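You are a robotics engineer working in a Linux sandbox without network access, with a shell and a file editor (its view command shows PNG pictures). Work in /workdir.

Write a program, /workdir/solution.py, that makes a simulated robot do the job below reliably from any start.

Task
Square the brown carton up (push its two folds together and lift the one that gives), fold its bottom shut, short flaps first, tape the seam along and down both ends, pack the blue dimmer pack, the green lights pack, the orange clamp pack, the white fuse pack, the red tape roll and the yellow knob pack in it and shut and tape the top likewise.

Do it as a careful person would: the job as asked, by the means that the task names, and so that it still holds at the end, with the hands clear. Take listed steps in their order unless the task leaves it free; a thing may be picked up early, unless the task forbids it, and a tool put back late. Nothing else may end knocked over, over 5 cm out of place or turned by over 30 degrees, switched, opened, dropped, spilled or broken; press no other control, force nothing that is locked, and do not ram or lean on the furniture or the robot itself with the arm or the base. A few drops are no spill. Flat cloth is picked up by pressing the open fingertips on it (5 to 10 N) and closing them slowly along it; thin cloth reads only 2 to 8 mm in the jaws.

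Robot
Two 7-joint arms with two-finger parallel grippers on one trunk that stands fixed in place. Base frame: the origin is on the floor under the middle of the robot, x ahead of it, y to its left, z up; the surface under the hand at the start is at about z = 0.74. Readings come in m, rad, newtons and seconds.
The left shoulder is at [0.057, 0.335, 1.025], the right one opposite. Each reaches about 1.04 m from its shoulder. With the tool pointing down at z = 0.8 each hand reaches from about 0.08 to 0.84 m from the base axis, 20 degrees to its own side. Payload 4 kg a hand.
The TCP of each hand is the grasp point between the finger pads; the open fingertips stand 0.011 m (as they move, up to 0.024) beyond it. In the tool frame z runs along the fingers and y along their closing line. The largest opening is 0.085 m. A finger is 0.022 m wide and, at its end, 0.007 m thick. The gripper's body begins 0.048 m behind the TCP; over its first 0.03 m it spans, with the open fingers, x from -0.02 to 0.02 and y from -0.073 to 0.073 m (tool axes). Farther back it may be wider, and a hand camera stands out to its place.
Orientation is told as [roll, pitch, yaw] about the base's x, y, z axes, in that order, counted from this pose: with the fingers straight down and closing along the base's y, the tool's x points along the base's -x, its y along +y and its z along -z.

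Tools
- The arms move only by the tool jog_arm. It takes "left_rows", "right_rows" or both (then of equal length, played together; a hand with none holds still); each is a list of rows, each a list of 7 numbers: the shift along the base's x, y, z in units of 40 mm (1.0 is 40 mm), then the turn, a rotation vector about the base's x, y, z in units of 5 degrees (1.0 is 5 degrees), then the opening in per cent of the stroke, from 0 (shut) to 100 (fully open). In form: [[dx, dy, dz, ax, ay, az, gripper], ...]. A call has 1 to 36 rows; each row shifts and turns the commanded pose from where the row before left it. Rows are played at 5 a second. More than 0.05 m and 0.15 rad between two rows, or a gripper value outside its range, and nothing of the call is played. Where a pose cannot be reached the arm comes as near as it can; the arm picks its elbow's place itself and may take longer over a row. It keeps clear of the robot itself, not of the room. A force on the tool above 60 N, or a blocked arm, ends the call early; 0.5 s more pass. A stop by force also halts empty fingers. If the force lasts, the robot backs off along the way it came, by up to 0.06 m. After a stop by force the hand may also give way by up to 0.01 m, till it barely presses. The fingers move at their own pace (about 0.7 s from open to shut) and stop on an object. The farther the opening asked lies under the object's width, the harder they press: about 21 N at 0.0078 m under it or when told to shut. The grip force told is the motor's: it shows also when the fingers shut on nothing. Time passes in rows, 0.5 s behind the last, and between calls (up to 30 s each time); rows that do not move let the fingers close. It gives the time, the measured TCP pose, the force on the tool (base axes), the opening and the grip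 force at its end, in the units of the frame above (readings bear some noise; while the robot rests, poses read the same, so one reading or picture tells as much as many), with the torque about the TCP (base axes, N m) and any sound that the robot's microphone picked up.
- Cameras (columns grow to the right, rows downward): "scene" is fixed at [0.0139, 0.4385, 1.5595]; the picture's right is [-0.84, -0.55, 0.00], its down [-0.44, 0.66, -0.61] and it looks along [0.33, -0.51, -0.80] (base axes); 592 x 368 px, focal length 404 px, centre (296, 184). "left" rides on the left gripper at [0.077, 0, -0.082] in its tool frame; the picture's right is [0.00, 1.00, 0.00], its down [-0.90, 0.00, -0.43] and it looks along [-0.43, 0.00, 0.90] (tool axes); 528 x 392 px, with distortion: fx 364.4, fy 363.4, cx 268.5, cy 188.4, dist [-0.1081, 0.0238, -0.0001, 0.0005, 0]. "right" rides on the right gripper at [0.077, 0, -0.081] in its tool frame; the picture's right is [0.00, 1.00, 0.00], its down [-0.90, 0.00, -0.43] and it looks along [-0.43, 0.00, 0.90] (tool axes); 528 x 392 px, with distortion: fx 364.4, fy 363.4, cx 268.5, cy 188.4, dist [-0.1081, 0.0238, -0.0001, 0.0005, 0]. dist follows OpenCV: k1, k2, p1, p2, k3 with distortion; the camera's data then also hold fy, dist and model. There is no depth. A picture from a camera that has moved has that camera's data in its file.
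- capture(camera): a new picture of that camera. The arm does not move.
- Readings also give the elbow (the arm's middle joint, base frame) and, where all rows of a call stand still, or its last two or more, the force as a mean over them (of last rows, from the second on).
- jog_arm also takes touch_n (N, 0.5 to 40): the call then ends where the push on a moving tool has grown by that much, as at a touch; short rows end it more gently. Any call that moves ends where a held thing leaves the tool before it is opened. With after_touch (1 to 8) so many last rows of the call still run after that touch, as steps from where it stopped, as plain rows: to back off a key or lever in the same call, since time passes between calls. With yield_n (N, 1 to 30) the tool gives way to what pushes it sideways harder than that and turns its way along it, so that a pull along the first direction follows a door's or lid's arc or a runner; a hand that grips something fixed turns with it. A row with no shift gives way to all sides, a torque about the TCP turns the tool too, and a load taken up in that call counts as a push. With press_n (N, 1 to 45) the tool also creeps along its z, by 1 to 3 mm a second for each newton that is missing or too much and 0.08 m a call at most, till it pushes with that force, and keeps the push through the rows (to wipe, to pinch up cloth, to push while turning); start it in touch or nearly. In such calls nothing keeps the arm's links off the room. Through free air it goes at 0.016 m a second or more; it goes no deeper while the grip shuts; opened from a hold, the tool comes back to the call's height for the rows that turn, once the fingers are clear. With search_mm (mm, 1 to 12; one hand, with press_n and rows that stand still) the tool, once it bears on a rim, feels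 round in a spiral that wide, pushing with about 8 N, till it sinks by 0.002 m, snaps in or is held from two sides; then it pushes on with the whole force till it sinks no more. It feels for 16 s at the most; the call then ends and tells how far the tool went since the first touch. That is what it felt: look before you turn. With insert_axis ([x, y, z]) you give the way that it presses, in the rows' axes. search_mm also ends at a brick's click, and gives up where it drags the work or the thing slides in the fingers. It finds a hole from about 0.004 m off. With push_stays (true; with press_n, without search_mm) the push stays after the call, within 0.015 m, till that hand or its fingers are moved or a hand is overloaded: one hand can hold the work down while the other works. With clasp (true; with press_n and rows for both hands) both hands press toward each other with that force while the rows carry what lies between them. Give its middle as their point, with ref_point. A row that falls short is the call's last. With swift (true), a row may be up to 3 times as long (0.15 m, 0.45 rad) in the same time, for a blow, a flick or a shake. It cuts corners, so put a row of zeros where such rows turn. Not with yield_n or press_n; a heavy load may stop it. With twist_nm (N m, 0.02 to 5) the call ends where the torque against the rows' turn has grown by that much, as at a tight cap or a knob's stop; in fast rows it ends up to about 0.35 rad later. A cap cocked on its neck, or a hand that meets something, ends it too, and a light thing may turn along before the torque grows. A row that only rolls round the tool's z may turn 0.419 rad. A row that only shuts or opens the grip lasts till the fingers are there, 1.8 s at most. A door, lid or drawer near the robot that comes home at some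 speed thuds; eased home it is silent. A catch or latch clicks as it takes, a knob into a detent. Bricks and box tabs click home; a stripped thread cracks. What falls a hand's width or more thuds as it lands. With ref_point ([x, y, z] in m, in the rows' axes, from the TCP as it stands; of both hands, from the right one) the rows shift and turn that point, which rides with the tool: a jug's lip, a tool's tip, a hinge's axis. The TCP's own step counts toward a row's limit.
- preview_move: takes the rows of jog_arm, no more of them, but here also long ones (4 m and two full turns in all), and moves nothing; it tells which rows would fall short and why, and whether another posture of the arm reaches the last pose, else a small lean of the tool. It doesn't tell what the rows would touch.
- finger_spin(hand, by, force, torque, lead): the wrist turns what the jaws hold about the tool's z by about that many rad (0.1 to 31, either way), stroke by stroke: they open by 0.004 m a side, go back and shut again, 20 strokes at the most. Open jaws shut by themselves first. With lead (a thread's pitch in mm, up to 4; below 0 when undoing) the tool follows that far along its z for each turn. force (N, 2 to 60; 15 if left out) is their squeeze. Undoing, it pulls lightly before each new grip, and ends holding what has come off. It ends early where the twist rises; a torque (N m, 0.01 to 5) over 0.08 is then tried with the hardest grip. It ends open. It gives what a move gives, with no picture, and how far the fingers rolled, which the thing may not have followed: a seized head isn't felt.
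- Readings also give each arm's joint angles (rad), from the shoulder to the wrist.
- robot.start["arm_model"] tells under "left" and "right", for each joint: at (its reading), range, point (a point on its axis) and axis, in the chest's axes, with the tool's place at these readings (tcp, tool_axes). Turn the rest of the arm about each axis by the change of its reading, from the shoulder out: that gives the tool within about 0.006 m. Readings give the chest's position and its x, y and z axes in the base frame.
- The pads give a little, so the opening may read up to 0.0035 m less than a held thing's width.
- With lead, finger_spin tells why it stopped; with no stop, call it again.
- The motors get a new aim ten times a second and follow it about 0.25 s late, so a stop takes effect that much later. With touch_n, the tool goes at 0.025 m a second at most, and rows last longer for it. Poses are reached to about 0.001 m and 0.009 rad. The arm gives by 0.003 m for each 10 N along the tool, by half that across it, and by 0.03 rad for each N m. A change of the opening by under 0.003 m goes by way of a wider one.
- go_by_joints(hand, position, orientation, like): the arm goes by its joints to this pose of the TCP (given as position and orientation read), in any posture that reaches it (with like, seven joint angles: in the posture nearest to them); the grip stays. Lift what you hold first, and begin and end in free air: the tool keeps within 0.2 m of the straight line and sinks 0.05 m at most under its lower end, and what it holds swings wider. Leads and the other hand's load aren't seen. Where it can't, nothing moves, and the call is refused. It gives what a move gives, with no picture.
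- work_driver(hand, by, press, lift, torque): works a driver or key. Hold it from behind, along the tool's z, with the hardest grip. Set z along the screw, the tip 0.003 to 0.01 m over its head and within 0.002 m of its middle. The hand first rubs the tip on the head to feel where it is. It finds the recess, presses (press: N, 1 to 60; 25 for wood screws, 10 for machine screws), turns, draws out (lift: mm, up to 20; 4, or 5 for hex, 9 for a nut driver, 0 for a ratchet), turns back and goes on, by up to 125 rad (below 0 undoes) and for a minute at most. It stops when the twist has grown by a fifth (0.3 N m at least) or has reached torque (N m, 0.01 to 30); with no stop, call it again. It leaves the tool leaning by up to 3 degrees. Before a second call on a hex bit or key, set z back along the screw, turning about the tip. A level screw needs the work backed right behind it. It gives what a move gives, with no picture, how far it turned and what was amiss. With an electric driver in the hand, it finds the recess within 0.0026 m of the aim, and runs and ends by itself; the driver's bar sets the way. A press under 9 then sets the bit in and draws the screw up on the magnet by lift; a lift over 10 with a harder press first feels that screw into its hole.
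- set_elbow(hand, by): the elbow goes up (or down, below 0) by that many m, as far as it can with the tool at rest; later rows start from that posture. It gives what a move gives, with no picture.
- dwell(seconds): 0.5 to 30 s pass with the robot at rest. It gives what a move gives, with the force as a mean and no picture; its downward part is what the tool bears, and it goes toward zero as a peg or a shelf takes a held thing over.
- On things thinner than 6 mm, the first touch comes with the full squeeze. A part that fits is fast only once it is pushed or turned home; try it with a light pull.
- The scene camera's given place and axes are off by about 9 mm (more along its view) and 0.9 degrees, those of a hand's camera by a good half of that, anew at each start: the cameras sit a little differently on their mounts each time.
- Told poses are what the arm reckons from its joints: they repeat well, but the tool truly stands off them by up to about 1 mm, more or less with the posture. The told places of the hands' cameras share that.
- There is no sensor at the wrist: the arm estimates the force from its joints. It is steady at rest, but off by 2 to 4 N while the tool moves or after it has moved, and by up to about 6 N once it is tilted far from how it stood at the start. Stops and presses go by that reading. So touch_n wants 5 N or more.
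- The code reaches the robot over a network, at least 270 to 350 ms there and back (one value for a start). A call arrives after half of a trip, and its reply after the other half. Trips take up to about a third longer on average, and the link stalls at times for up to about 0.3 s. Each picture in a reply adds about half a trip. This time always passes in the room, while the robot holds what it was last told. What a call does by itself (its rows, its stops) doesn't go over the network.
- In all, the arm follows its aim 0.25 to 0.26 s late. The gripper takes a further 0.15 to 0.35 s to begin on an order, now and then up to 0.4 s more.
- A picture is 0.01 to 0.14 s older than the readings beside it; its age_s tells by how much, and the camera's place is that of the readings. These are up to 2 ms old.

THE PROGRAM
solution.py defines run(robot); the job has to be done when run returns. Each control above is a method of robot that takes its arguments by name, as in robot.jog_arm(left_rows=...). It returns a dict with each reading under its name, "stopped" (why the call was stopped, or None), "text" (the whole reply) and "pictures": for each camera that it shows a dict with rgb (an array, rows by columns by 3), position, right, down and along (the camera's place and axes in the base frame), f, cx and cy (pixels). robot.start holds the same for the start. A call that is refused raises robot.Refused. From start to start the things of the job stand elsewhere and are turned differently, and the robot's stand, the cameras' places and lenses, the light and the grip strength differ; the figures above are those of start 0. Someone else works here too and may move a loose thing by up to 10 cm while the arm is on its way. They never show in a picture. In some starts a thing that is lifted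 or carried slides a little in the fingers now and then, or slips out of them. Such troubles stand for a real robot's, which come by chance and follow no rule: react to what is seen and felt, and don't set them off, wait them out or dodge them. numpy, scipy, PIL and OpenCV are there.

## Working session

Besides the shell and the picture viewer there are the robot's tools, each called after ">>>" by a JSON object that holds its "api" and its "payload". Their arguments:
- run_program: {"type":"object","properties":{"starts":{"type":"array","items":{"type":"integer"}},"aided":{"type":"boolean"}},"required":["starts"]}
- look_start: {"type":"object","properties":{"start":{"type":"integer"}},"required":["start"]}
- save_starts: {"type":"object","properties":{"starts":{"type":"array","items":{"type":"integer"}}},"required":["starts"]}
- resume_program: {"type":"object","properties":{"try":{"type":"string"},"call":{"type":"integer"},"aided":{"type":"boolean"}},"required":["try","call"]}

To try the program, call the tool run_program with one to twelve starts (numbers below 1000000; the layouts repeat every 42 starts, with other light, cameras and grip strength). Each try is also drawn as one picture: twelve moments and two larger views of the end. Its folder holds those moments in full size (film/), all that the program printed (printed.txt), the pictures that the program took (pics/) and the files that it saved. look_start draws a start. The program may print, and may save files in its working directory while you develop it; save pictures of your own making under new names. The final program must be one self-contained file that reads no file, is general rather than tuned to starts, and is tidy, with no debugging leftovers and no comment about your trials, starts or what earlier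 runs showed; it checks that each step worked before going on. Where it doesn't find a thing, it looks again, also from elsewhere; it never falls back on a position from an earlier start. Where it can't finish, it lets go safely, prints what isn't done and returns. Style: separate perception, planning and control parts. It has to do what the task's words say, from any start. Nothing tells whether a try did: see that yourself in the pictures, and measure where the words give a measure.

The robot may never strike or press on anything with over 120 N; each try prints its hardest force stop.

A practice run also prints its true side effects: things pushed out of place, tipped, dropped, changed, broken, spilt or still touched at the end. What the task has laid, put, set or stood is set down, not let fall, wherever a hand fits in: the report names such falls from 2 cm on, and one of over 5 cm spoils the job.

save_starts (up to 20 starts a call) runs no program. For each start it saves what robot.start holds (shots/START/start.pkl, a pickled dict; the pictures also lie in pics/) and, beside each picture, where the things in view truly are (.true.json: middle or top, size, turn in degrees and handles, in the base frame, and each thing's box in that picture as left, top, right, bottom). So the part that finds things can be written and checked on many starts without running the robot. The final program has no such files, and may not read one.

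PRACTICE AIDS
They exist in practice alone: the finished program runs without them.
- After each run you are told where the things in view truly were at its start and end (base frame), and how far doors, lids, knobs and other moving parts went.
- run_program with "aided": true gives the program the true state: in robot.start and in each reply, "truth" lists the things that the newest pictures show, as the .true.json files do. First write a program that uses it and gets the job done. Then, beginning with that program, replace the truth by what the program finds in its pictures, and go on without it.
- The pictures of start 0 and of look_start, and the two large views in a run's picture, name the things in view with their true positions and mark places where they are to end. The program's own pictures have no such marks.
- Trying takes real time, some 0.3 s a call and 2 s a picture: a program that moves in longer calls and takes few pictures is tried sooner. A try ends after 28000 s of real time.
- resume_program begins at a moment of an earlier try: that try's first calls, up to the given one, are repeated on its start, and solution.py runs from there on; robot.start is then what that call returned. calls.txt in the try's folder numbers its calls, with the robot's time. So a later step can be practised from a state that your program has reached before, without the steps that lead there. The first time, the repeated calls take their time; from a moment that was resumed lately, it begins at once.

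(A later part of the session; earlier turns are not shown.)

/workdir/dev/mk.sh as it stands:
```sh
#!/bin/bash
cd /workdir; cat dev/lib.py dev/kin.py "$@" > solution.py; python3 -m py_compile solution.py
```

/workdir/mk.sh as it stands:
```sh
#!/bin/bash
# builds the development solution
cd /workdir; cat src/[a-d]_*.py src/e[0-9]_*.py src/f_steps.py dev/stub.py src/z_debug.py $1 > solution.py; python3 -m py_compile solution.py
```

View /workdir/tmp/m.png

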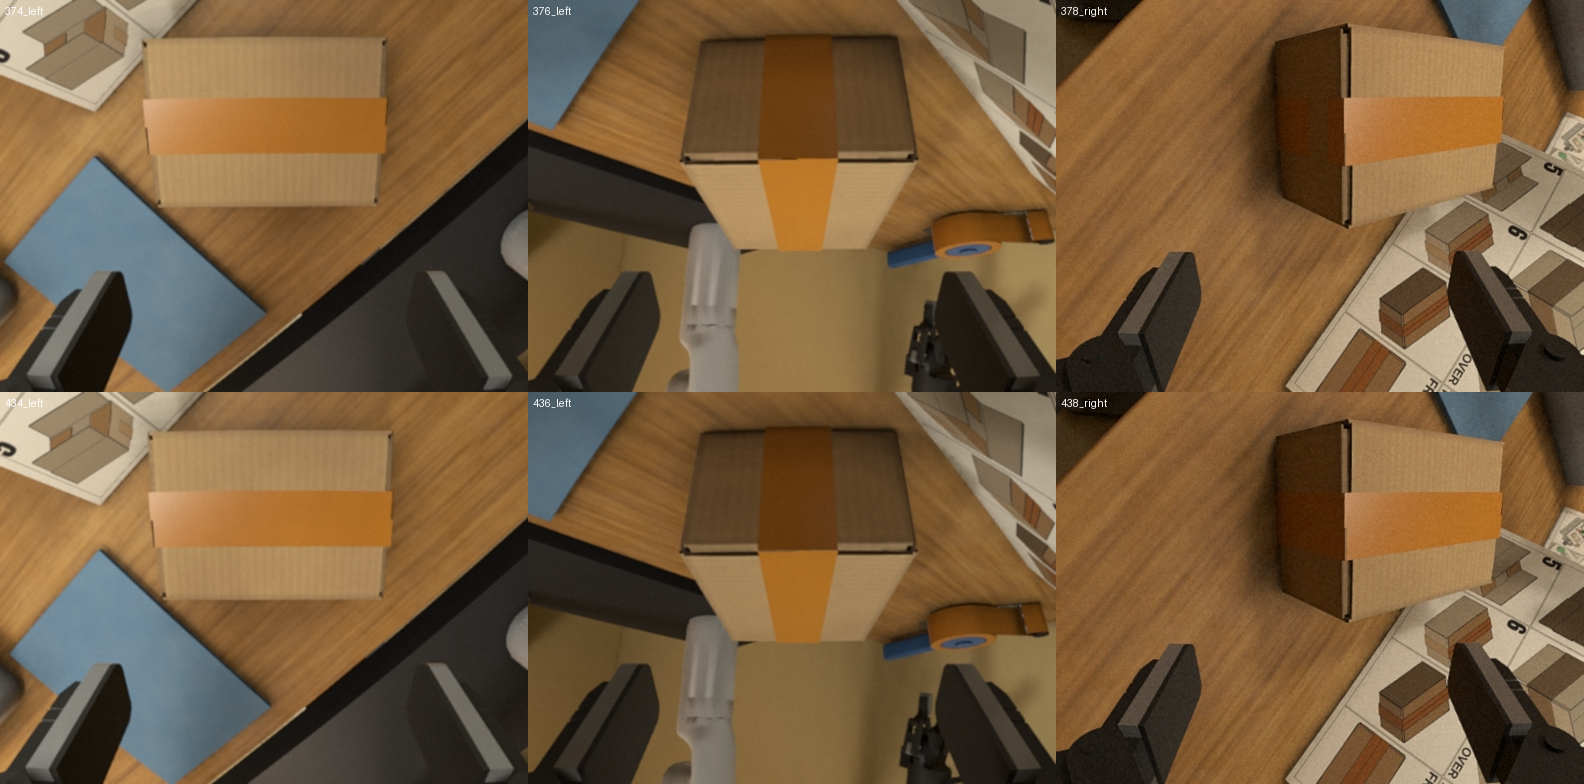

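```bash
cd /workdir && cat src/a_geometry.py src/e1_pictures.py
```

```text
"""Square up a flat carton, shut and tape its bottom, pack six goods, shut and tape its top.

Parts: geometry, planning (kinematics, room, posture choice), control (the two arms),
perception (what the cameras show) and the steps of the job.
Lengths are in metres, angles in degrees; poses are 4 x 4 matrices in the base frame.
"""
import contextlib
import copy
import functools
import itertools
import re
from collections import namedtuple

import cv2
import numpy as np
from scipy import ndimage, optimize
from scipy.spatial.transform import Rotation

# ---------------------------------------------------------------- geometry

HANDS = ('left', 'right')
SIDE = {'left': 1, 'right': -1}
OTHER = {'left': 'right', 'right': 'left'}
DOWN = np.diag([-1.0, 1.0, -1.0])   # tool axes with the fingers straight down
EX, EY, EZ = np.eye(3)
TABLE_Z = 0.74
STROKE = 0.085                      # largest opening of a gripper
FINGER = 0.011                      # half the width of a finger

inverse = np.linalg.inv
norm = np.linalg.norm


class Trouble(Exception):
    """A step did not work."""


class Lost(Trouble):
    """A hand does not hold what it should."""


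class NoWay(Trouble):
    """The arms can't do a move where it is wanted."""


def vec(*values):
    return np.array(values, float)


def unit(v):
    return v / norm(v)


def sin(a):
    return np.sin(np.radians(a))


def cos(a):
    return np.cos(np.radians(a))


def atan2(y, x):
    return np.degrees(np.arctan2(y, x))


def wrap(a, period=360):
    return (a + period / 2) % period - period / 2


def about(axis, a):
    return Rotation.from_rotvec(np.radians(a) * axis).as_matrix()


def rx(a):
    return about(EX, a)


def ry(a):
    return about(EY, a)


def rz(a):
    return about(EZ, a)


def frame(p=(0, 0, 0), R=np.eye(3)):
    M = np.eye(4)
    M[:3, :3], M[:3, 3] = R, p
    return M


def place(M):
    return M[:3, 3]


def yaw_of(M):
    return atan2(M[1, 0], M[0, 0])


def apply(M, points):
    return np.asarray(points, float) @ M[:3, :3].T + M[:3, 3]


def shifted(M, step):
    return frame(step) @ M


def raised(M, by):
    return shifted(M, (0, 0, by))


def with_point(point, R, offset):
    """The pose with axes R whose own point `offset` lies at `point`."""
    return frame(np.asarray(point, float) - R @ np.asarray(offset, float), R)


def axes_from(z, x):
    """Axes with the given z, and x as near to the given one as can be."""
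    z = unit(np.asarray(z, float))
    x = unit(x - z * (x @ z))
    return np.column_stack([x, np.cross(z, x), z])


def turn_between(A, B):
    """Rotation vector (rad) from pose A to pose B."""
    return Rotation.from_matrix(B[:3, :3] @ A[:3, :3].T).as_rotvec()


def blend(A, B, share):
    R = Rotation.from_rotvec(turn_between(A, B) * share).as_matrix() @ A[:3, :3]
    return frame(place(A) + (place(B) - place(A)) * share, R)


def pieces(A, B, step, turn):
    """How many pieces of at most `step` m and `turn` rad lead from A to B."""
    return max(1, int(np.ceil(max(norm(place(B) - place(A)) / step, norm(turn_between(A, B)) / turn) - 1e-6)))


def refine(*paths, step=0.04, turn=0.16):
    """Paths of equal length, cut into short pieces together."""
    fine = [[path[0]] for path in paths]
    for i in range(1, len(paths[0])):
        n = max(pieces(path[i - 1], path[i], step, turn) for path in paths)
        for path, out in zip(paths, fine):
            out += [blend(path[i - 1], path[i], (j + 1) / n) for j in range(n)]
    return fine


def tip_depth(opening):
    """How far the fingertips stand beyond the TCP at this opening."""
    return float(np.interp(opening, (0, 0.02, 0.045, 0.065, STROKE), (0.024, 0.0235, 0.021, 0.017, 0.011)))


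# ---------------------------------------------------------------- the things

LENGTH, WIDTH, HEIGHT = 0.2, 0.14, 0.101    # the carton, between its creases
CARD = 0.0035
FLAP = 0.07
RIM = HEIGHT / 2                            # these four count from the carton's middle
TOP = RIM + CARD / 2
END = LENGTH / 2 + CARD
FLOOR = 0.0055 - RIM
HEADROOM = 0.088                            # from its floor up to its shut flaps
TAPE = 0.048                                # width of the tape
ROLLER = 0.012                              # radius of the tape gun's roller
HANDLE = 0.022                              # thickness of its handle
GUN_HALF = 0.029                            # half the gun's thickness
BOARD = 0.011                               # thickness of the board under the goods
LEAN = 30                                   # of the leaflet, which stands behind the carton


class Thing:
    """A thing, or one state of it, and the block that it fills in its own frame."""

    def __init__(self, name, low, high):
        self.name, self.low, self.high = name, vec(*low), vec(*high)
        self.middle, self.size = (self.low + self.high) / 2, self.high - self.low
        self.corners = np.array(list(itertools.product(*zip(low, high))))


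class Carton(Thing):
    """The squared carton: whether its lower end is shut, and how far the flaps of its upper end are folded in."""

    def __init__(self, shut, short, long):
        below, above = 0.002 if shut else FLAP, max(CARD, FLAP * cos(long))
        super().__init__('carton', (-END, -WIDTH / 2 - CARD, -RIM - below), (END, WIDTH / 2 + CARD, RIM + above))
        self.shut, self.short, self.long = shut, short, long


class Good(Thing):
    """A good, and its place in the carton: how far along the seam, and how high over the floor."""

    def __init__(self, name, size, along, base):
        super().__init__(name, -vec(*size) / 2, vec(*size) / 2)
        self.along, self.base, self.colour = along, base, name.split()[0]

    def slot(self, along):
        return frame((along, 0, FLOOR + self.base + self.high[2]))


FLAT = Thing('carton', (-RIM - FLAP, -LENGTH / 2 - WIDTH, 0), (RIM + FLAP, LENGTH / 2, 0.013))
LYING, TUBE = Carton(False, 0, 0), Carton(False, 0, 0)
BOTTOM_BEGUN, BOTTOM_FOLDED, BOTTOM_TAPED = Carton(False, 90, 0), Carton(False, 90, 48), Carton(False, 90, 90)
OPEN, TOP_BEGUN, TOP_FOLDED, TOP_TAPED = Carton(True, 0, 0), Carton(True, 61, 0), Carton(True, 80, 48), Carton(True, 90, 90)
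GUN = Thing('tape gun', (-0.295, -0.012, -GUN_HALF), (0.012, 0.113, GUN_HALF))
GOODS_BOARD = Thing('goods board', (-0.145, -0.1, 0), (0.145, 0.1, BOARD))
LEAFLET = Thing('leaflet', (0, -0.21, 0), (0.193, 0.21, 0.265))
GOODS = (Good('blue dimmer pack', (0.072, 0.05, 0.04), -0.044, 0),
         Good('green lights pack', (0.076, 0.052, 0.04), 0.046, 0),
         Good('orange clamp pack', (0.06, 0.042, 0.03), -0.06, 0.04),
         Good('white fuse pack', (0.054, 0.036, 0.022), 0.003, 0.04),
         Good('red tape roll', (0.054, 0.054, 0.019), 0.003, 0.062),
         Good('yellow knob pack', (0.046, 0.046, 0.028), 0.061, 0.04))
AMONG_GOODS = (GOODS_BOARD.name, *(good.name for good in GOODS))
SQUARED = frame((0, -0.11, WIDTH / 2 + CARD), rz(90) @ rx(-90))     # where the squared carton lies, from the flat one


def stand(x, y, yaw, thing, level=TABLE_Z):
    """The pose of a thing that stands on the table."""
    return frame((x, y, level - thing.low[2]), rz(yaw))


def offset(A, B, reach=0.12):
    """How far a thing's points, up to `reach` from its middle, lie apart at two poses."""
    return norm(place(A) - place(B)) + reach * norm(turn_between(A, B))


def distance_of(thing, A, B):
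    """The same for a thing's ends; a roll's turn does not count."""
    return offset(A, B, 0 if 'roll' in thing.name else thing.size.max() / 2)


def outside(thing, pose, point):
    """How far a point lies outside a thing."""
    return norm(np.maximum(np.abs(apply(inverse(pose), point) - thing.middle) - thing.size / 2, 0))


# ---------------------------------------------------------------- perception: pictures

BEARINGS = 16                       # directions in which edges are told apart
MARGIN = 24                         # px by which a picture grows when its distortion is taken out
TINTS = {'left': (0.264, 0.232), 'right': (0.266, 0.272)}      # middling chroma, beside white, of each side of the room
HUES = {                            # middle and spread of the hue; strengths at which it begins to count, and counts fully
    'red': (2, 11, 0.12, 0.24), 'orange': (22, 6.5, 0.12, 0.24), 'wood': (42, 6, 0.3, 0.5), 'brown': (42, 9, 0.12, 0.24),
    'yellow': (58, 7, 0.12, 0.24), 'green': (170, 20, 0.12, 0.24), 'slate': (206, 10, 0.12, 0.24), 'blue': (210, 5, 0.12, 0.24)}
DRIFT = {'orange': 11.5}            # by how much a hue grows with the colour's strength, which glare takes away
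Flaws = namedtuple('Flaws', 'mount white', defaults=(np.eye(4), (0, 0)))    # a camera's: how it sits off its told place, its chroma of white


def finger_hulls(opening):
    """Corners (tool frame) of convex parts that cover the fingers and their links."""
    y, z = opening / 2, tip_depth(opening)
    parts = ([(y - 0.001, z + 0.005), (y + 0.01, z + 0.005), (y + 0.018, z - 0.042), (y - 0.001, z - 0.042)],
             [(y - 0.001, z - 0.032), (y + 0.04, z - 0.04), (0.075, -0.058), (0.005, -0.058)])
    return [np.array([(x, side * a, b) for a, b in part for x in (-0.014, 0.014)]) for part in parts for side in (1, -1)]


@functools.lru_cache(None)
def edge_kernel(bearing):
    """Answers to a short straight edge that runs along this bearing."""
    v, u = np.mgrid[-10:11, -10:11]
    along, across = u * cos(bearing) + v * sin(bearing), v * cos(bearing) - u * sin(bearing)
    kernel = across * np.exp(-(across / 1.1) ** 2 / 2 - (along / 4.5) ** 2 / 2)
    return np.float32(2 * kernel / np.abs(kernel).sum())


class View:
    """One picture without its distortion, the camera's pose, and which pixels the robot leaves clear."""

    def __init__(self, picture, flaws):
        u, _, vt = np.linalg.svd(np.column_stack([picture[axis] for axis in ('right', 'down', 'along')]))
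        self.told = frame(picture['position'], u @ vt)
        lens = np.array([(picture['f'], 0, picture['cx']), (0, picture.get('fy', picture['f']), picture['cy']), (0, 0, 1.0)])
        self.K = lens + MARGIN * np.outer((1, 1, 0), EZ)
        rows, columns = picture['rgb'].shape[:2]
        u, v = cv2.initUndistortRectifyMap(lens, np.array(picture.get('dist', np.zeros(5)), float), None, self.K,
                                           (columns + 2 * MARGIN, rows + 2 * MARGIN), cv2.CV_32F)
        self.rgb = cv2.remap(np.ascontiguousarray(picture['rgb']), u, v, cv2.INTER_CUBIC, borderMode=cv2.BORDER_REPLICATE)
        self.clear = np.uint8((u > 2) & (u < columns - 3) & (v > 2) & (v < rows - 3))
        self.allow_for(flaws)

    def allow_for(self, flaws):
        self.pose, self.white, self.maps = self.told @ flaws.mount, flaws.white, {}

    def pixels(self, points):
        """Column, row and depth of points in the base frame."""
        u, v, depth = np.moveaxis(apply(inverse(self.pose), points) @ self.K.T, -1, 0)
        return u / np.maximum(depth, 0.005), v / np.maximum(depth, 0.005), depth

    def hide_hull(self, corners):
        u, v, _ = self.pixels(corners)
        cv2.fillConvexPoly(self.clear, cv2.convexHull(np.int32(np.column_stack([u, v]))), 0)

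    def hide_balls(self, balls):
        for u, v, depth, radius in zip(*self.pixels(balls[:, :3]), balls[:, 3]):
            if depth > 2 * radius:
                cv2.circle(self.clear, (int(u), int(v)), int(1.1 * radius * self.K[0, 0] / depth), 0, -1)

    def index(self, u, v):
        """Where these pixels lie in a flattened map; those outside come to lie on its empty border."""
        rows, columns = self.clear.shape
        return np.clip(v + 0.5, 0, rows - 1).astype(np.int32) * columns + np.clip(u + 0.5, 0, columns - 1).astype(np.int32)

    def at(self, image, points):
        return image.ravel()[self.index(*self.pixels(points)[:2])]

    def halved(self):
        """The same at half the size, for things so near that their edges are soft."""
        view = copy.copy(self)
        view.rgb, view.K, view.maps = cv2.pyrDown(self.rgb), np.diag([0.5, 0.5, 1]) @ self.K, {}
        view.clear = np.ascontiguousarray(self.clear[::2, ::2])
        view.clear[-1], view.clear[:, -1] = 0, 0
        return view

    def edges(self, slack):
        """For each bearing, by how many per cent an edge within `slack` px of a pixel stands out from its surroundings."""
        if 'edges' not in self.maps:
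            r, g, b = np.moveaxis(np.log(self.rgb + np.float32(20)), -1, 0)
            image = np.dstack([(r + g + b) / 3, 1.5 * (r - g), 1.2 * (g - b)])
            answers = [norm(cv2.filter2D(image, -1, edge_kernel(180 * i / BEARINGS)), axis=2) for i in range(BEARINGS)]
            level = cv2.GaussianBlur(np.mean(answers, 0), (0, 0), 5)
            self.maps['edges'] = [np.uint8(100 * a * a / (a * a + (0.025 + 1.2 * level) ** 2) + 0.5) for a in answers]
        if slack not in self.maps:
            disc = cv2.getStructuringElement(cv2.MORPH_ELLIPSE, (2 * slack + 1,) * 2)
            wide = (cv2.GaussianBlur(np.float32(cv2.dilate(a, disc)), (0, 0), 0.6 + slack / 3) for a in self.maps['edges'])
            self.maps[slack] = np.array([np.int8(np.rint((a - cv2.blur(a, (31 + 4 * slack,) * 2)) * self.clear)) for a in wide])
        return self.maps[slack]

    def chroma(self):
        """Each pixel's colour, apart from its brightness: how far toward red, and how far from blue toward green."""
        if 'chroma' not in self.maps:
            r, g, b = np.moveaxis(np.log(cv2.GaussianBlur(self.rgb, (0, 0), 0.8) + np.float32(6)), -1, 0)
            self.maps['chroma'] = np.float32([r - (g + b) / 2, 0.866 * (g - b)])
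        return self.maps['chroma']

    def tint(self):
        """Each pixel's hue, and the strength of its colour."""
        x, y = self.chroma() - np.float32(self.white)[:, None, None]
        return atan2(y, x), np.hypot(x, y)

    def colour(self, name):
        """How much each pixel is of the colour named, from 0 to 1."""
        if name not in self.maps:
            hue, strength = self.tint()
            if name == 'white':
                like = np.clip(2 - strength / 0.12, 0, 1) * np.clip(self.rgb.mean(2) / 40 - 1.5, 0, 1)
            else:
                middle, scatter, dull, full = HUES[name]
                middle = middle + DRIFT.get(name, 0) * strength
                like = np.exp(-(wrap(hue - middle) / scatter) ** 2 / 2) * np.clip((strength - dull) / (full - dull), 0, 1)
            self.maps[name] = np.float32(like * self.clear)
        return self.maps[name]

    def features(self):
        """Rays (camera frame) to marked points of the picture, and their descriptors."""
        if 'features' not in self.maps:
            finder = cv2.SIFT_create(1500, contrastThreshold=0.015, enable_precise_upscale=True)
            points, descriptors = finder.detectAndCompute(cv2.cvtColor(self.rgb, cv2.COLOR_RGB2GRAY), cv2.erode(self.clear, np.ones((9, 9))))
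            rays = np.reshape([(*point.pt, 1) for point in points], (-1, 3)) @ inverse(self.K).T
            self.maps['features'] = rays / norm(rays, axis=1, keepdims=True), descriptors
        return self.maps['features']


def white_of(hand, views):
    """The chroma that white has for a hand's camera, by its views of the table."""
    return np.median(np.hstack([view.chroma()[:, (view.clear > 0) & (view.rgb.mean(2) > 60)] for view in views]), 1) - TINTS[hand]


def ray_miss(A, B, a, b):
    """By what angle (rad) the rays a of a camera at A and b of one at B fail to meet."""
    a, b, base = a @ A[:3, :3].T, b @ B[:3, :3].T, unit(place(B) - place(A))
    across_a, across_b = np.cross(base, a), np.cross(base, b)
    return (across_a * b).sum(1) / np.sqrt((across_a ** 2 + across_b ** 2).sum(1))


def mount_error(views):
    """How a hand's camera sits off its told place: so that rays to the same points meet, from all these views."""
    def mount(x):
        return frame(x[:3] * 0.003, Rotation.from_rotvec(x[3:] * 0.005).as_matrix())

    def misses(x, scatter):
        parts = [(ray_miss(A @ mount(x), B @ mount(x), a, b) / scatter, min(1, 25 / len(a))) for A, B, a, b in pairs]
        return np.concatenate([2 * x] + [np.sign(miss) * np.sqrt(weight * np.log1p(miss ** 2)) for miss, weight in parts])

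    pairs = []
    for first, second in itertools.combinations(views, 2):
        (a, marks_a), (b, marks_b) = first.features(), second.features()
        if min(len(a), len(b)) < 8 or norm(place(first.told) - place(second.told)) < 0.04:
            continue
        i, j = np.reshape([(m.queryIdx, m.trainIdx) for m, rival in cv2.BFMatcher().knnMatch(marks_a, marks_b, k=2)
                           if m.distance < 0.7 * rival.distance], (-1, 2)).astype(int).T
        good = np.abs(ray_miss(first.told, second.told, a[i], b[j])) < 0.05
        if good.sum() >= 8:
            pairs.append((first.told, second.told, a[i[good]], b[j[good]]))
    x = np.zeros(6)
    for scatter in (0.008, 0.003, 0.0012):
        x = optimize.least_squares(misses, x, args=(scatter,)).x
    return mount(x)
```

```bash
cd /workdir && cat src/b_planning.py
```

```text
# ---------------------------------------------------------------- planning

# Balls that cover the hand (x, y, z in the tool frame, radius): wrist, cameras, links, fingertips.
HAND_BALLS = np.array([
    (0, 0, -0.25, 0.046), (0, 0, -0.18, 0.046), (0, 0, -0.11, 0.046), (-0.035, 0, -0.09, 0.025),
    (0.05, 0.02, -0.17, 0.03), (0.05, -0.02, -0.17, 0.03), (0.075, 0, -0.09, 0.027),
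    (0, 0.042, -0.055, 0.026), (0, -0.042, -0.055, 0.026), (0, 0.03, 0, 0.016), (0, -0.03, 0, 0.016)])
UPPER_ARM = ((0.1, 0.06), (0.25, 0.06), (0.42, 0.056), (0.6, 0.052), (0.8, 0.056), (1.0, 0.062))   # share, radius
FOREARM = ((0.25, 0.052), (0.5, 0.048), (0.75, 0.048), (1.0, 0.052))
ARM = slice(0, len(UPPER_ARM) + len(FOREARM) + 1)       # links and wrist among an arm's balls
HAND = slice(ARM.stop, None)
TIPS = slice(ARM.stop + len(HAND_BALLS) - 3, ARM.stop + len(HAND_BALLS) - 1)
NO_LOAD = np.zeros((0, 4))
BARRED = 100.0                                          # cost of a plan that can't be carried out

GOOD = 1.0                                              # cost below which no better plan is sought
DETOUR = vec(1, 1, 0.5, 1, 0.5, 1, 0.5)                 # how far each joint may stray on a detour
SWINGS = ((0, 0, 0), (0.1, 0, 0), (0.1, 0.1, 0), (0.05, 0.04, 8), (0.16, 0, 30), (0.16, 0.04, 30))    # lift, sink, detours tried
LOST = 0.04                                             # miss (m, rad) at which an arm has lost its path

# How a hand gets to a way's start: through the poses `lead`, then by its joints through `postures`.
Plan = namedtuple('Plan', 'cost way lead postures lead_balls work_balls')


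class Way:
    """One way to do a move with one hand: named stages of poses, from free air on.

    `then` holds the ways that follow it, each after the elbow has been set anew; `goal` is where it leaves its thing.
    """

    def __init__(self, cost=0.0, then=(), goal=None, **stages):
        self.cost, self.then, self.goal = cost, then, goal
        self.stages = {name: np.reshape(poses, (-1, 4, 4)) for name, poses in stages.items()}
        self.path = np.concatenate(list(self.stages.values()))

    def __getitem__(self, stage):
        return self.stages[stage]

    def at(self, pose):
        """This way, laid out in a thing's own frame, for that thing at `pose`."""
        return Way(self.cost, [way.at(pose) for way in self.then], **{n: pose @ s for n, s in self.stages.items()})


def placed(ways, pose):
    return {hand: [way.at(pose) for way in ways[hand]] for hand in ways}


def shortfall(value, wanted, least, scale):
    """Cost of a margin that is smaller than wanted."""
    return np.maximum(0, wanted - value) / scale + BARRED * (value < least)


def awkward(q):
    """Cost of ending in a posture from which other moves are hard to reach: shoulder wound up, wrist bent backward."""
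    return 2 * np.maximum(0, np.abs(q[:, 0]) - 1.5) + 2.5 * (q[:, 5] < 0)


def wrists(path):
    return path[:, :3, 3] - 0.3095 * path[:, :3, 2]


def arm_balls(shoulder, elbow, wrist, p, R, load):
    """Balls (x, y, z, radius) that cover an arm, its hand at the places p with the axes R, and its load."""
    links = [a + (b - a) * share for a, b, link in ((shoulder, elbow, UPPER_ARM), (elbow, wrist, FOREARM))
             for share, _ in link]
    hand = np.vstack([HAND_BALLS, load])
    centres = np.concatenate([np.stack(links, 1), p[:, None] + hand[:, :3] @ R.transpose(0, 2, 1)], 1)
    radii = np.concatenate([[r for _, r in UPPER_ARM + FOREARM], hand[:, 3]])
    return np.concatenate([centres, np.broadcast_to(radii[:, None], (len(p), len(radii), 1))], 2)


class Chain:
    """Kinematics of one arm, for many joint vectors at once."""

    def __init__(self, model, chest):
        self.home = np.array(model['at'])
        self.limits = np.array(model['range'])
        self.points = np.array(model['point']) + chest
        self.axes = np.array([unit(np.array(a)) for a in model['axis']])
        u, _, vt = np.linalg.svd(np.array(model['tool_axes']).T)
        self.tool = frame(np.array(model['tcp']) + chest, u @ vt)
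        self.skew = np.array([np.cross(np.eye(3), a) for a in self.axes])
        self.shoulder = self.points[1]
        self.upper, self.fore = norm(self.points[3] - self.points[1]), norm(self.points[5] - self.points[3])

    def forward(self, q):
        """Tool places, tool axes, joint places and joint axes."""
        d = (q - self.home)[..., None, None]
        turns = np.eye(3) + np.sin(d) * self.skew + (1 - np.cos(d)) * (self.skew @ self.skew)
        R, t = np.broadcast_to(np.eye(3), (len(q), 3, 3)), np.zeros((len(q), 3))
        joints, axes = np.empty((2, len(q), 7, 3))
        for i in range(7):
            joints[:, i], axes[:, i] = R @ self.points[i] + t, R @ self.axes[i]
            R = R @ turns[:, i]
            t = joints[:, i] - R @ self.points[i]
        return R @ place(self.tool) + t, R @ self.tool[:3, :3], joints, axes

    def step(self, q, goal, damping=1e-5):
        """One least-squares step toward the goal, and the miss before it."""
        p, R, joints, axes = self.forward(q)
        J = np.concatenate([np.cross(axes, p[:, None] - joints), axes], 2)
        miss = np.hstack([place(goal) - p, Rotation.from_matrix(goal[:3, :3] @ R.transpose(0, 2, 1)).as_rotvec()])
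        dq = (J @ np.linalg.solve(J.transpose(0, 2, 1) @ J + damping * np.eye(6), miss[..., None]))[..., 0]
        return q + dq / np.maximum(1, 2 * np.abs(dq).max(1, keepdims=True)), np.abs(miss).max(1)

    def margin(self, q):
        return np.minimum(q - self.limits[:, 0], self.limits[:, 1] - q).min(-1)

    def reaches(self, path):
        """A quick test: does the wrist stay within the arm's span?"""
        span = norm(wrists(np.asarray(path)) - self.shoulder, axis=1)
        return span.min() > 0.252 and span.max() < 0.728

    def elbows(self, path, swivels):
        """Where the elbow is along the path, turned from its highest place by each of the swivels."""
        line = wrists(path) - self.shoulder
        span = norm(line, axis=1, keepdims=True)
        line = line / span
        up = EZ - line * line[:, 2:]
        up /= norm(up, axis=1, keepdims=True)
        foot = (self.upper ** 2 - self.fore ** 2 + span ** 2) / (2 * span)
        out = cos(swivels)[:, None, None] * up + sin(swivels)[:, None, None] * np.cross(line, up)
        return self.shoulder + line * foot + out * np.sqrt(self.upper ** 2 - foot ** 2)

    def elbow_choices(self, q, pose):
        """For each posture, those that come of raising or lowering the elbow with the tool at rest; and by how much."""
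        way = np.repeat((1, -1), len(q))[:, None]
        postures = [np.vstack([q, q])]
        for _ in range(12):
            p, _, joints, axes = self.forward(postures[-1])
            free = np.linalg.svd(np.concatenate([np.cross(axes, p[:, None] - joints), axes], 2))[0][:, :, -1]
            rise = (np.cross(axes[:, :3], joints[:, 3:4] - joints[:, :3])[..., 2] * free[:, :3]).sum(1, keepdims=True)
            moved = self.step(postures[-1] + 0.16 * way * np.sign(rise) * free, pose)[0]
            postures.append(np.where((self.margin(moved)[:, None] > 0.08) & (np.abs(rise) > 0.012), moved, postures[-1]))
        postures = np.concatenate(np.split(np.stack(postures, 1)[:, ::2], 2), 1)
        heights = self.forward(postures.reshape(-1, 7))[2][:, 3, 2].reshape(len(q), -1)
        return postures, heights - heights[:, :1]

    def postures(self, goal, tries=120):
        q = np.random.default_rng(0).uniform(*self.limits.T, (tries, 7))
        for i in range(20):
            q, miss = self.step(q, goal, 1e-3 if i < 15 else 1e-5)
        q = wrap(q, 2 * np.pi)
        return q[(miss < 1e-3) & (self.margin(q) > 0.06)]

    def track(self, q, path):
        """Joint angles along the path from each start q, as the arm's own control finds them."""
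        course, worst = [], np.zeros(len(q))
        for goal in path:
            q, _ = self.step(q, goal)
            q, miss = self.step(q, goal)
            course.append(q)
            worst = np.maximum(worst, miss)
        return np.stack(course, 1), worst

    def balls(self, q, load=NO_LOAD):
        """Balls (x, y, z, radius) that cover the arm and its load; q may have any leading shape."""
        p, R, joints, _ = self.forward(q.reshape(-1, 7))
        balls = arm_balls(joints[:, 1], joints[:, 3], joints[:, 5], p, R, load)
        return balls.reshape(*q.shape[:-1], -1, 4)


def ball_gap(a, b):
    """Smallest gap between two sets of balls (last but one axis)."""
    d = norm(a[..., :, None, :3] - b[..., None, :, :3], axis=-1) - a[..., :, None, 3] - b[..., None, :, 3]
    return d.min((-1, -2))


def apart(a, b):
    """Cost of two arms coming so near to each other."""
    return shortfall(np.min(ball_gap(a, b)), 0.045, 0.008, 0.025)


class Room:
    """What the arms must keep clear of: the robot's stand, the table, the wall, the unseen air above, named blocks."""

    def __init__(self):
        self.front_x, self.wall_y = 0.2, -0.68
        self.blocks = {}

    def put(self, name, pose, size):
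        self.blocks[name] = inverse(pose), np.asarray(size) / 2

    def drop(self, name):
        self.blocks.pop(name, None)

    def gap(self, balls, but=()):
        p = balls[..., :3]
        x, y, z = np.moveaxis(p, -1, 0)
        gaps = [y - self.wall_y, np.hypot(x + 0.05, y) - 0.04, np.maximum(0.6 - x, 1.45 - z),
                np.hypot(np.hypot(x - 0.06, np.abs(y) - 0.33), np.maximum(z - 0.96, 0)) - 0.05]
        if 'table' not in but:
            gaps.append(z - TABLE_Z)
        for name, (into, half) in self.blocks.items():
            if name not in but:
                out = np.abs(apply(into, p)) - half
                gaps.append(norm(np.maximum(out, 0), axis=-1) + np.minimum(out.max(-1), 0))
        return np.minimum.reduce(gaps) - balls[..., 3]


class Planner:
    """Chooses among ways to do a move, and finds the postures and approaches for it."""

    def __init__(self, start, room):
        self.room = room
        self.chains = {h: Chain(start['arm_model'][h], np.array(start['chest position'])) for h in HANDS}

    def margins(self, balls, joint_margin, touches):
        """What has to stay large along a course: (margin, wanted, least, scale of its cost)."""
        hand = (0.035, 0.008, 0.02) if touches is None else (0.015, -0.004, 0.015)
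        return [(self.room.gap(balls[:, :, 2:ARM.stop]).min(2), 0.06, 0.015, 0.03),
                (self.room.gap(balls[:, :, HAND], touches or ()).min(2), *hand),
                (ball_gap(balls[:, :, :len(UPPER_ARM)], balls[:, :, HAND]), 0.05, 0.015, 0.02),
                (joint_margin, 0.25, 0.05, 0.12)]

    def rate(self, hand, course, load, touches=None):
        """Cost of each joint course, and its balls.

        `touches` names what the hand works on. Without it the course leads through the air,
        and it is enough that no margin gets smaller than it is at the course's ends.
        """
        chain = self.chains[hand]
        balls = chain.balls(course, load)
        margins = self.margins(balls, chain.margin(course), touches)
        if touches is None:
            ends = [np.minimum(m[:, 0], np.maximum(m[:, -1], 0)) for m, *_ in margins]
            margins = [(m, np.minimum(wanted, end), np.minimum(least, end - 0.15 * scale), scale)
                       for end, (m, wanted, least, scale) in zip(ends, margins)]
        cost = sum(shortfall(m.min(1), *limits) for m, *limits in margins)
        if course.shape[1] > 1:
            cost += shortfall(-np.abs(np.diff(course, axis=1)).max((1, 2)), -0.3, -0.9, 0.15)
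        return cost, balls

    def rate_work(self, hand, q, way, path, load, touches):
        """Cost of doing a way, whose fine path is given, from each posture q; and the balls along that path."""
        chain = self.chains[hand]
        course, miss = chain.track(q, path)
        cost, balls = self.rate(hand, course, load, touches)
        cost += way.cost + BARRED * (miss > LOST) + awkward(course[:, -1])
        if way.then:
            cost[np.argsort(cost)[10:]] = BARRED
            hopeful = cost < BARRED
            q = course[hopeful, -1]
            for sequel in way.then if hopeful.any() else ():
                more, _, q = self.rate_sequel(hand, q, sequel, load, touches)
                cost[hopeful] += more
        return cost, balls

    def rate_sequel(self, hand, q, way, load, touches):
        """For each posture: the cost of a way after the best change of the elbow's height, that change, the last posture."""
        chain = self.chains[hand]
        postures, rises = chain.elbow_choices(q, way.path[0])
        course, miss = chain.track(postures.reshape(-1, 7), refine(way.path)[0])
        cost = (self.rate(hand, course, load, touches)[0] + BARRED * (miss > LOST)).reshape(rises.shape)
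        cost += np.abs(rises) + shortfall(-np.abs(rises), -0.045, -0.09, 0.015)     # the elbow may not go far
        best = np.arange(len(q)), cost.argmin(1)
        return cost[best], rises[best], course[:, -1].reshape(postures.shape)[best]

    def ease(self, hand, way, load, touches):
        """A quick guess at a way's cost, for an arm that has the best of a few elbow places at each pose."""
        chain, path = self.chains[hand], np.concatenate([part.path for part in (way, *way.then)])
        if not chain.reaches(path):
            return BARRED
        swivels = np.arange(-40, 61, 20) * -SIDE[hand]
        elbow, poses = chain.elbows(path, swivels).reshape(-1, 3), np.tile(path, (len(swivels), 1, 1))
        wrist = wrists(poses)
        balls = arm_balls(chain.shoulder, elbow, wrist, poses[:, :3, 3], poses[:, :3, :3], load)
        bend = np.arccos(np.clip(((wrist - elbow) * poses[:, :3, 2]).sum(1) / chain.fore, -1, 1))
        spare = np.minimum(chain.limits[5, 1] - bend, 8 * (0.735 - norm(wrist - chain.shoulder, axis=1)))
        cost = sum(shortfall(m, *limits) for m, *limits in self.margins(balls[:, None], spare[:, None], touches))
        return way.cost + (cost.reshape(len(swivels), -1) + np.abs(swivels)[:, None] / 400).min(0).max()

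    def ease_of(self, ways, touches, load=NO_LOAD):
        """The same for a move: each hand takes its easiest way."""
        return sum(min(self.ease(hand, way, load, touches) for way in ways[hand]) for hand in ways)

    def rate_pair(self, ways, touches, loads):
        """Cost of a two-handed move from the best postures, however these are reached."""
        fine, options = iter(refine(*(way.path for h in HANDS for way in ways[h]))), []
        for h in HANDS:
            starts = [(self.chains[h].postures(path[0]), way, path) for way, path in zip(ways[h], fine) if self.chains[h].reaches(path)]
            rated = [self.rate_work(h, *start, loads[h], touches) for start in starts if len(start[0])]
            if not rated:
                return BARRED
            options.append([np.concatenate([part[i][np.argsort(part[0])[:4]] for part in rated]) for i in (0, 1)])
        (left, left_balls), (right, right_balls) = options
        return min(a + b + apart(A, B) for a, A in zip(left, left_balls) for b, B in zip(right, right_balls))

    def squeeze(self, poses, touches):
        """Cost of how near a hand comes to things at these poses."""
        balls = np.concatenate([np.column_stack([apply(pose, HAND_BALLS[:, :3]), HAND_BALLS[:, 3]]) for pose in poses])
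        return shortfall(self.room.gap(balls, touches).min(), 0.02, -0.006, 0.012)

    def leads(self, hand, start, goal):
        """Ways through the air from one pose to another: straight, over, or back toward the arm's own side."""
        twist = np.degrees(turn_between(start, goal)[2])
        home = vec(0.36, 0.22 * SIDE[hand], 1.12)
        for extra in (0, -360 * np.sign(twist)) if abs(twist) > 80 else (0,):
            for lift, pull in ((0, 0), (0.09, 0), (0.05, 0.45), (0.1, 0.8)):
                vias = [blend(start, goal, share) for share in (0.25, 0.5, 0.75)]
                yield [frame(place(M) + EZ * lift + (home - place(M)) * pull, rz(extra * (i + 1) / 4) @ M[:3, :3])
                       for i, M in enumerate(vias)] + [goal] if extra or lift else [goal]

    def direct_plans(self, hand, q0, start, way, path, load, touches):
        """Plans that go through the air to the start of a fine path in the posture the arm has."""
        chain, found = self.chains[hand], []
        for lead in self.leads(hand, start, path[0]):
            fine, = refine([start] + lead)
            if chain.reaches(fine[1:]):
                course, miss = chain.track(q0[None], fine)
                lead_cost, lead_balls = self.rate(hand, course, load)
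                if miss[0] > LOST or lead_cost[0] > BARRED:
                    continue
                work_cost, work_balls = self.rate_work(hand, course[:, -1], way, path, load, touches)
                cost = lead_cost[0] + work_cost[0] + 0.012 * len(fine)
                found.append(Plan(cost, way, lead, [], lead_balls[0], work_balls[0]))
                if cost < GOOD:
                    break
        return found

    def swung_plans(self, hand, q0, start, way, path, load, touches, other=None):
        """Plans that swing the arm by its joints into another posture for the path, if need be round the `other` arm."""
        chain, found = self.chains[hand], []
        postures = chain.postures(path[0])
        if not len(postures):
            return found
        work_cost, work_balls = self.rate_work(hand, postures, way, path, load, touches)
        work_cost += 0.3 + 0.25 * np.abs(postures - q0).max(1)
        keep = np.array([i for i in np.argsort(work_cost)[:12] if work_cost[i] < BARRED], int)
        for lift, sink, detours in SWINGS if len(keep) else ():
            up, down = refine([start, raised(start, lift)])[0], refine([path[0], raised(path[0], sink)])[0]
            (before, miss_up), (after, miss_down) = chain.track(q0[None], up), chain.track(postures[keep], down)
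            i, after, miss_down = (np.repeat(a, max(detours, 1), 0) for a in (keep, after, miss_down))
            first, last = np.repeat(before[:, -1:], len(i), 0), after[:, -1:]
            via = (first + last) / 2 + np.random.default_rng(0).normal(0, 0.45 * bool(detours), first.shape) * DETOUR
            if detours:     # some come in from their own side
                via[::2] = last[::2] + 0.3 * (via - (first + last) / 2)[::2] - 0.7 * np.eye(7)[0]
            swings = [a + (b - a) * np.linspace(0, 1, 12)[:, None] for a, b in ((first, via), (via, last))]
            course = np.concatenate([np.repeat(before, len(i), 0), *swings, after[:, ::-1]], 1)
            cost, balls = self.rate(hand, course, load)
            cost += work_cost[i] + BARRED * (np.maximum(miss_up, miss_down) > LOST) + lift + sink + 0.5 * bool(detours)
            for j in np.flatnonzero(cost < BARRED) if other is not None else ():
                cost[j] += apart(balls[j], other)
            found += [Plan(cost[j], way, up[-1:] if lift else [], [via[j, 0], last[j, 0]] if detours else [last[j, 0]],
                           balls[j], work_balls[i[j]]) for j in np.argsort(cost)[:6]]
            if cost.min() < (BARRED if detours else work_cost.min() + 0.4):
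                break
        return found

    def choose(self, arms, ways, touches):
        """The best of the ways for one hand or both: (cost, [(hand, plan), ...] in the order to approach)."""
        ways = {h: [way for way in ways[h] if self.chains[h].reaches(way.path)] for h in ways}
        if not all(ways.values()):
            return BARRED, None
        fine = iter(refine(*(way.path for h in ways for way in ways[h])))
        ways = {h: [(way, next(fine)) for way in ways[h]] for h in ways}
        now = {h: self.chains[h].balls(arms.joints(h), arms.load[h]) for h in HANDS}
        plans, best = {h: [] for h in ways}, (BARRED, None)

        for effort in ('direct', 'swung', 'swung round'):
            others = {h: plans[h][0].work_balls[0] if plans.get(h) else now[h] for h in HANDS}
            for h in ways:
                search = {'direct': self.direct_plans, 'swung': self.swung_plans,
                          'swung round': functools.partial(self.swung_plans, other=others[OTHER[h]])}[effort]
                found = [plan for way, path in ways[h]
                         for plan in cheapest(search(h, arms.joints(h), arms.aim[h], way, path, arms.load[h], touches), 6)]
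                plans[h] = cheapest(plans[h], 14) + cheapest(found, 14)
            best = best_order(plans, now, best)
            if best[0] < (GOOD * len(ways) if effort == 'direct' else BARRED):
                break
        return best


def cheapest(plans, count):
    return sorted((plan for plan in plans if plan.cost < BARRED), key=lambda plan: plan.cost)[:count]


def best_order(plans, now, best):
    """The plans, one for each hand, and their order, that keep the arms apart and cost least, if less than `best`."""
    for chosen in itertools.product(*plans.values()):
        cost = sum(plan.cost for plan in chosen)
        for order in itertools.permutations(zip(plans, chosen)) if cost < best[0] else ():
            (first, a), (_, b) = order[0], order[-1]
            clash = apart(a.lead_balls, now[OTHER[first]])
            if len(order) == 2:
                clash += apart(b.lead_balls, a.work_balls[0]) + apart(a.work_balls, b.work_balls)
            else:
                clash += apart(a.work_balls, now[OTHER[first]])
            if cost + clash < best[0]:
                best = (cost + clash, order)
    return best
```

```bash
cd /workdir && ./mk.sh && ls hook.txt last.txt cheat.txt 2>&1 | head -3; mkdir -p old/v76 && cp src/*.py old/v76/; cat dry.sh; cat dig.sh
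```

```text
ls: cannot access 'hook.txt': No such file or directory
ls: cannot access 'last.txt': No such file or directory
ls: cannot access 'cheat.txt': No such file or directory
#!/bin/bash
cd /workdir/tmp/w; OMP_NUM_THREADS=1 OPENBLAS_NUM_THREADS=1 python3 -u ../../dev/mock.py "$@" | cut -c1-${W:-200} | grep -v "\] lag\|\] push\|\] 0$\|\] \[\]"
#!/bin/bash
# digest of runs: ./dig.sh 052 [pattern]
for d in /workdir/runs/$1*; do echo "== $(basename $d)"; grep -E "TROUBLE|Trying|cut short|FAILED|NOT |moved|TEXT|REFUSED|DONE|cost 100${2:+|$2}" $d/out.txt | cut -c1-${W:-190}; done
```

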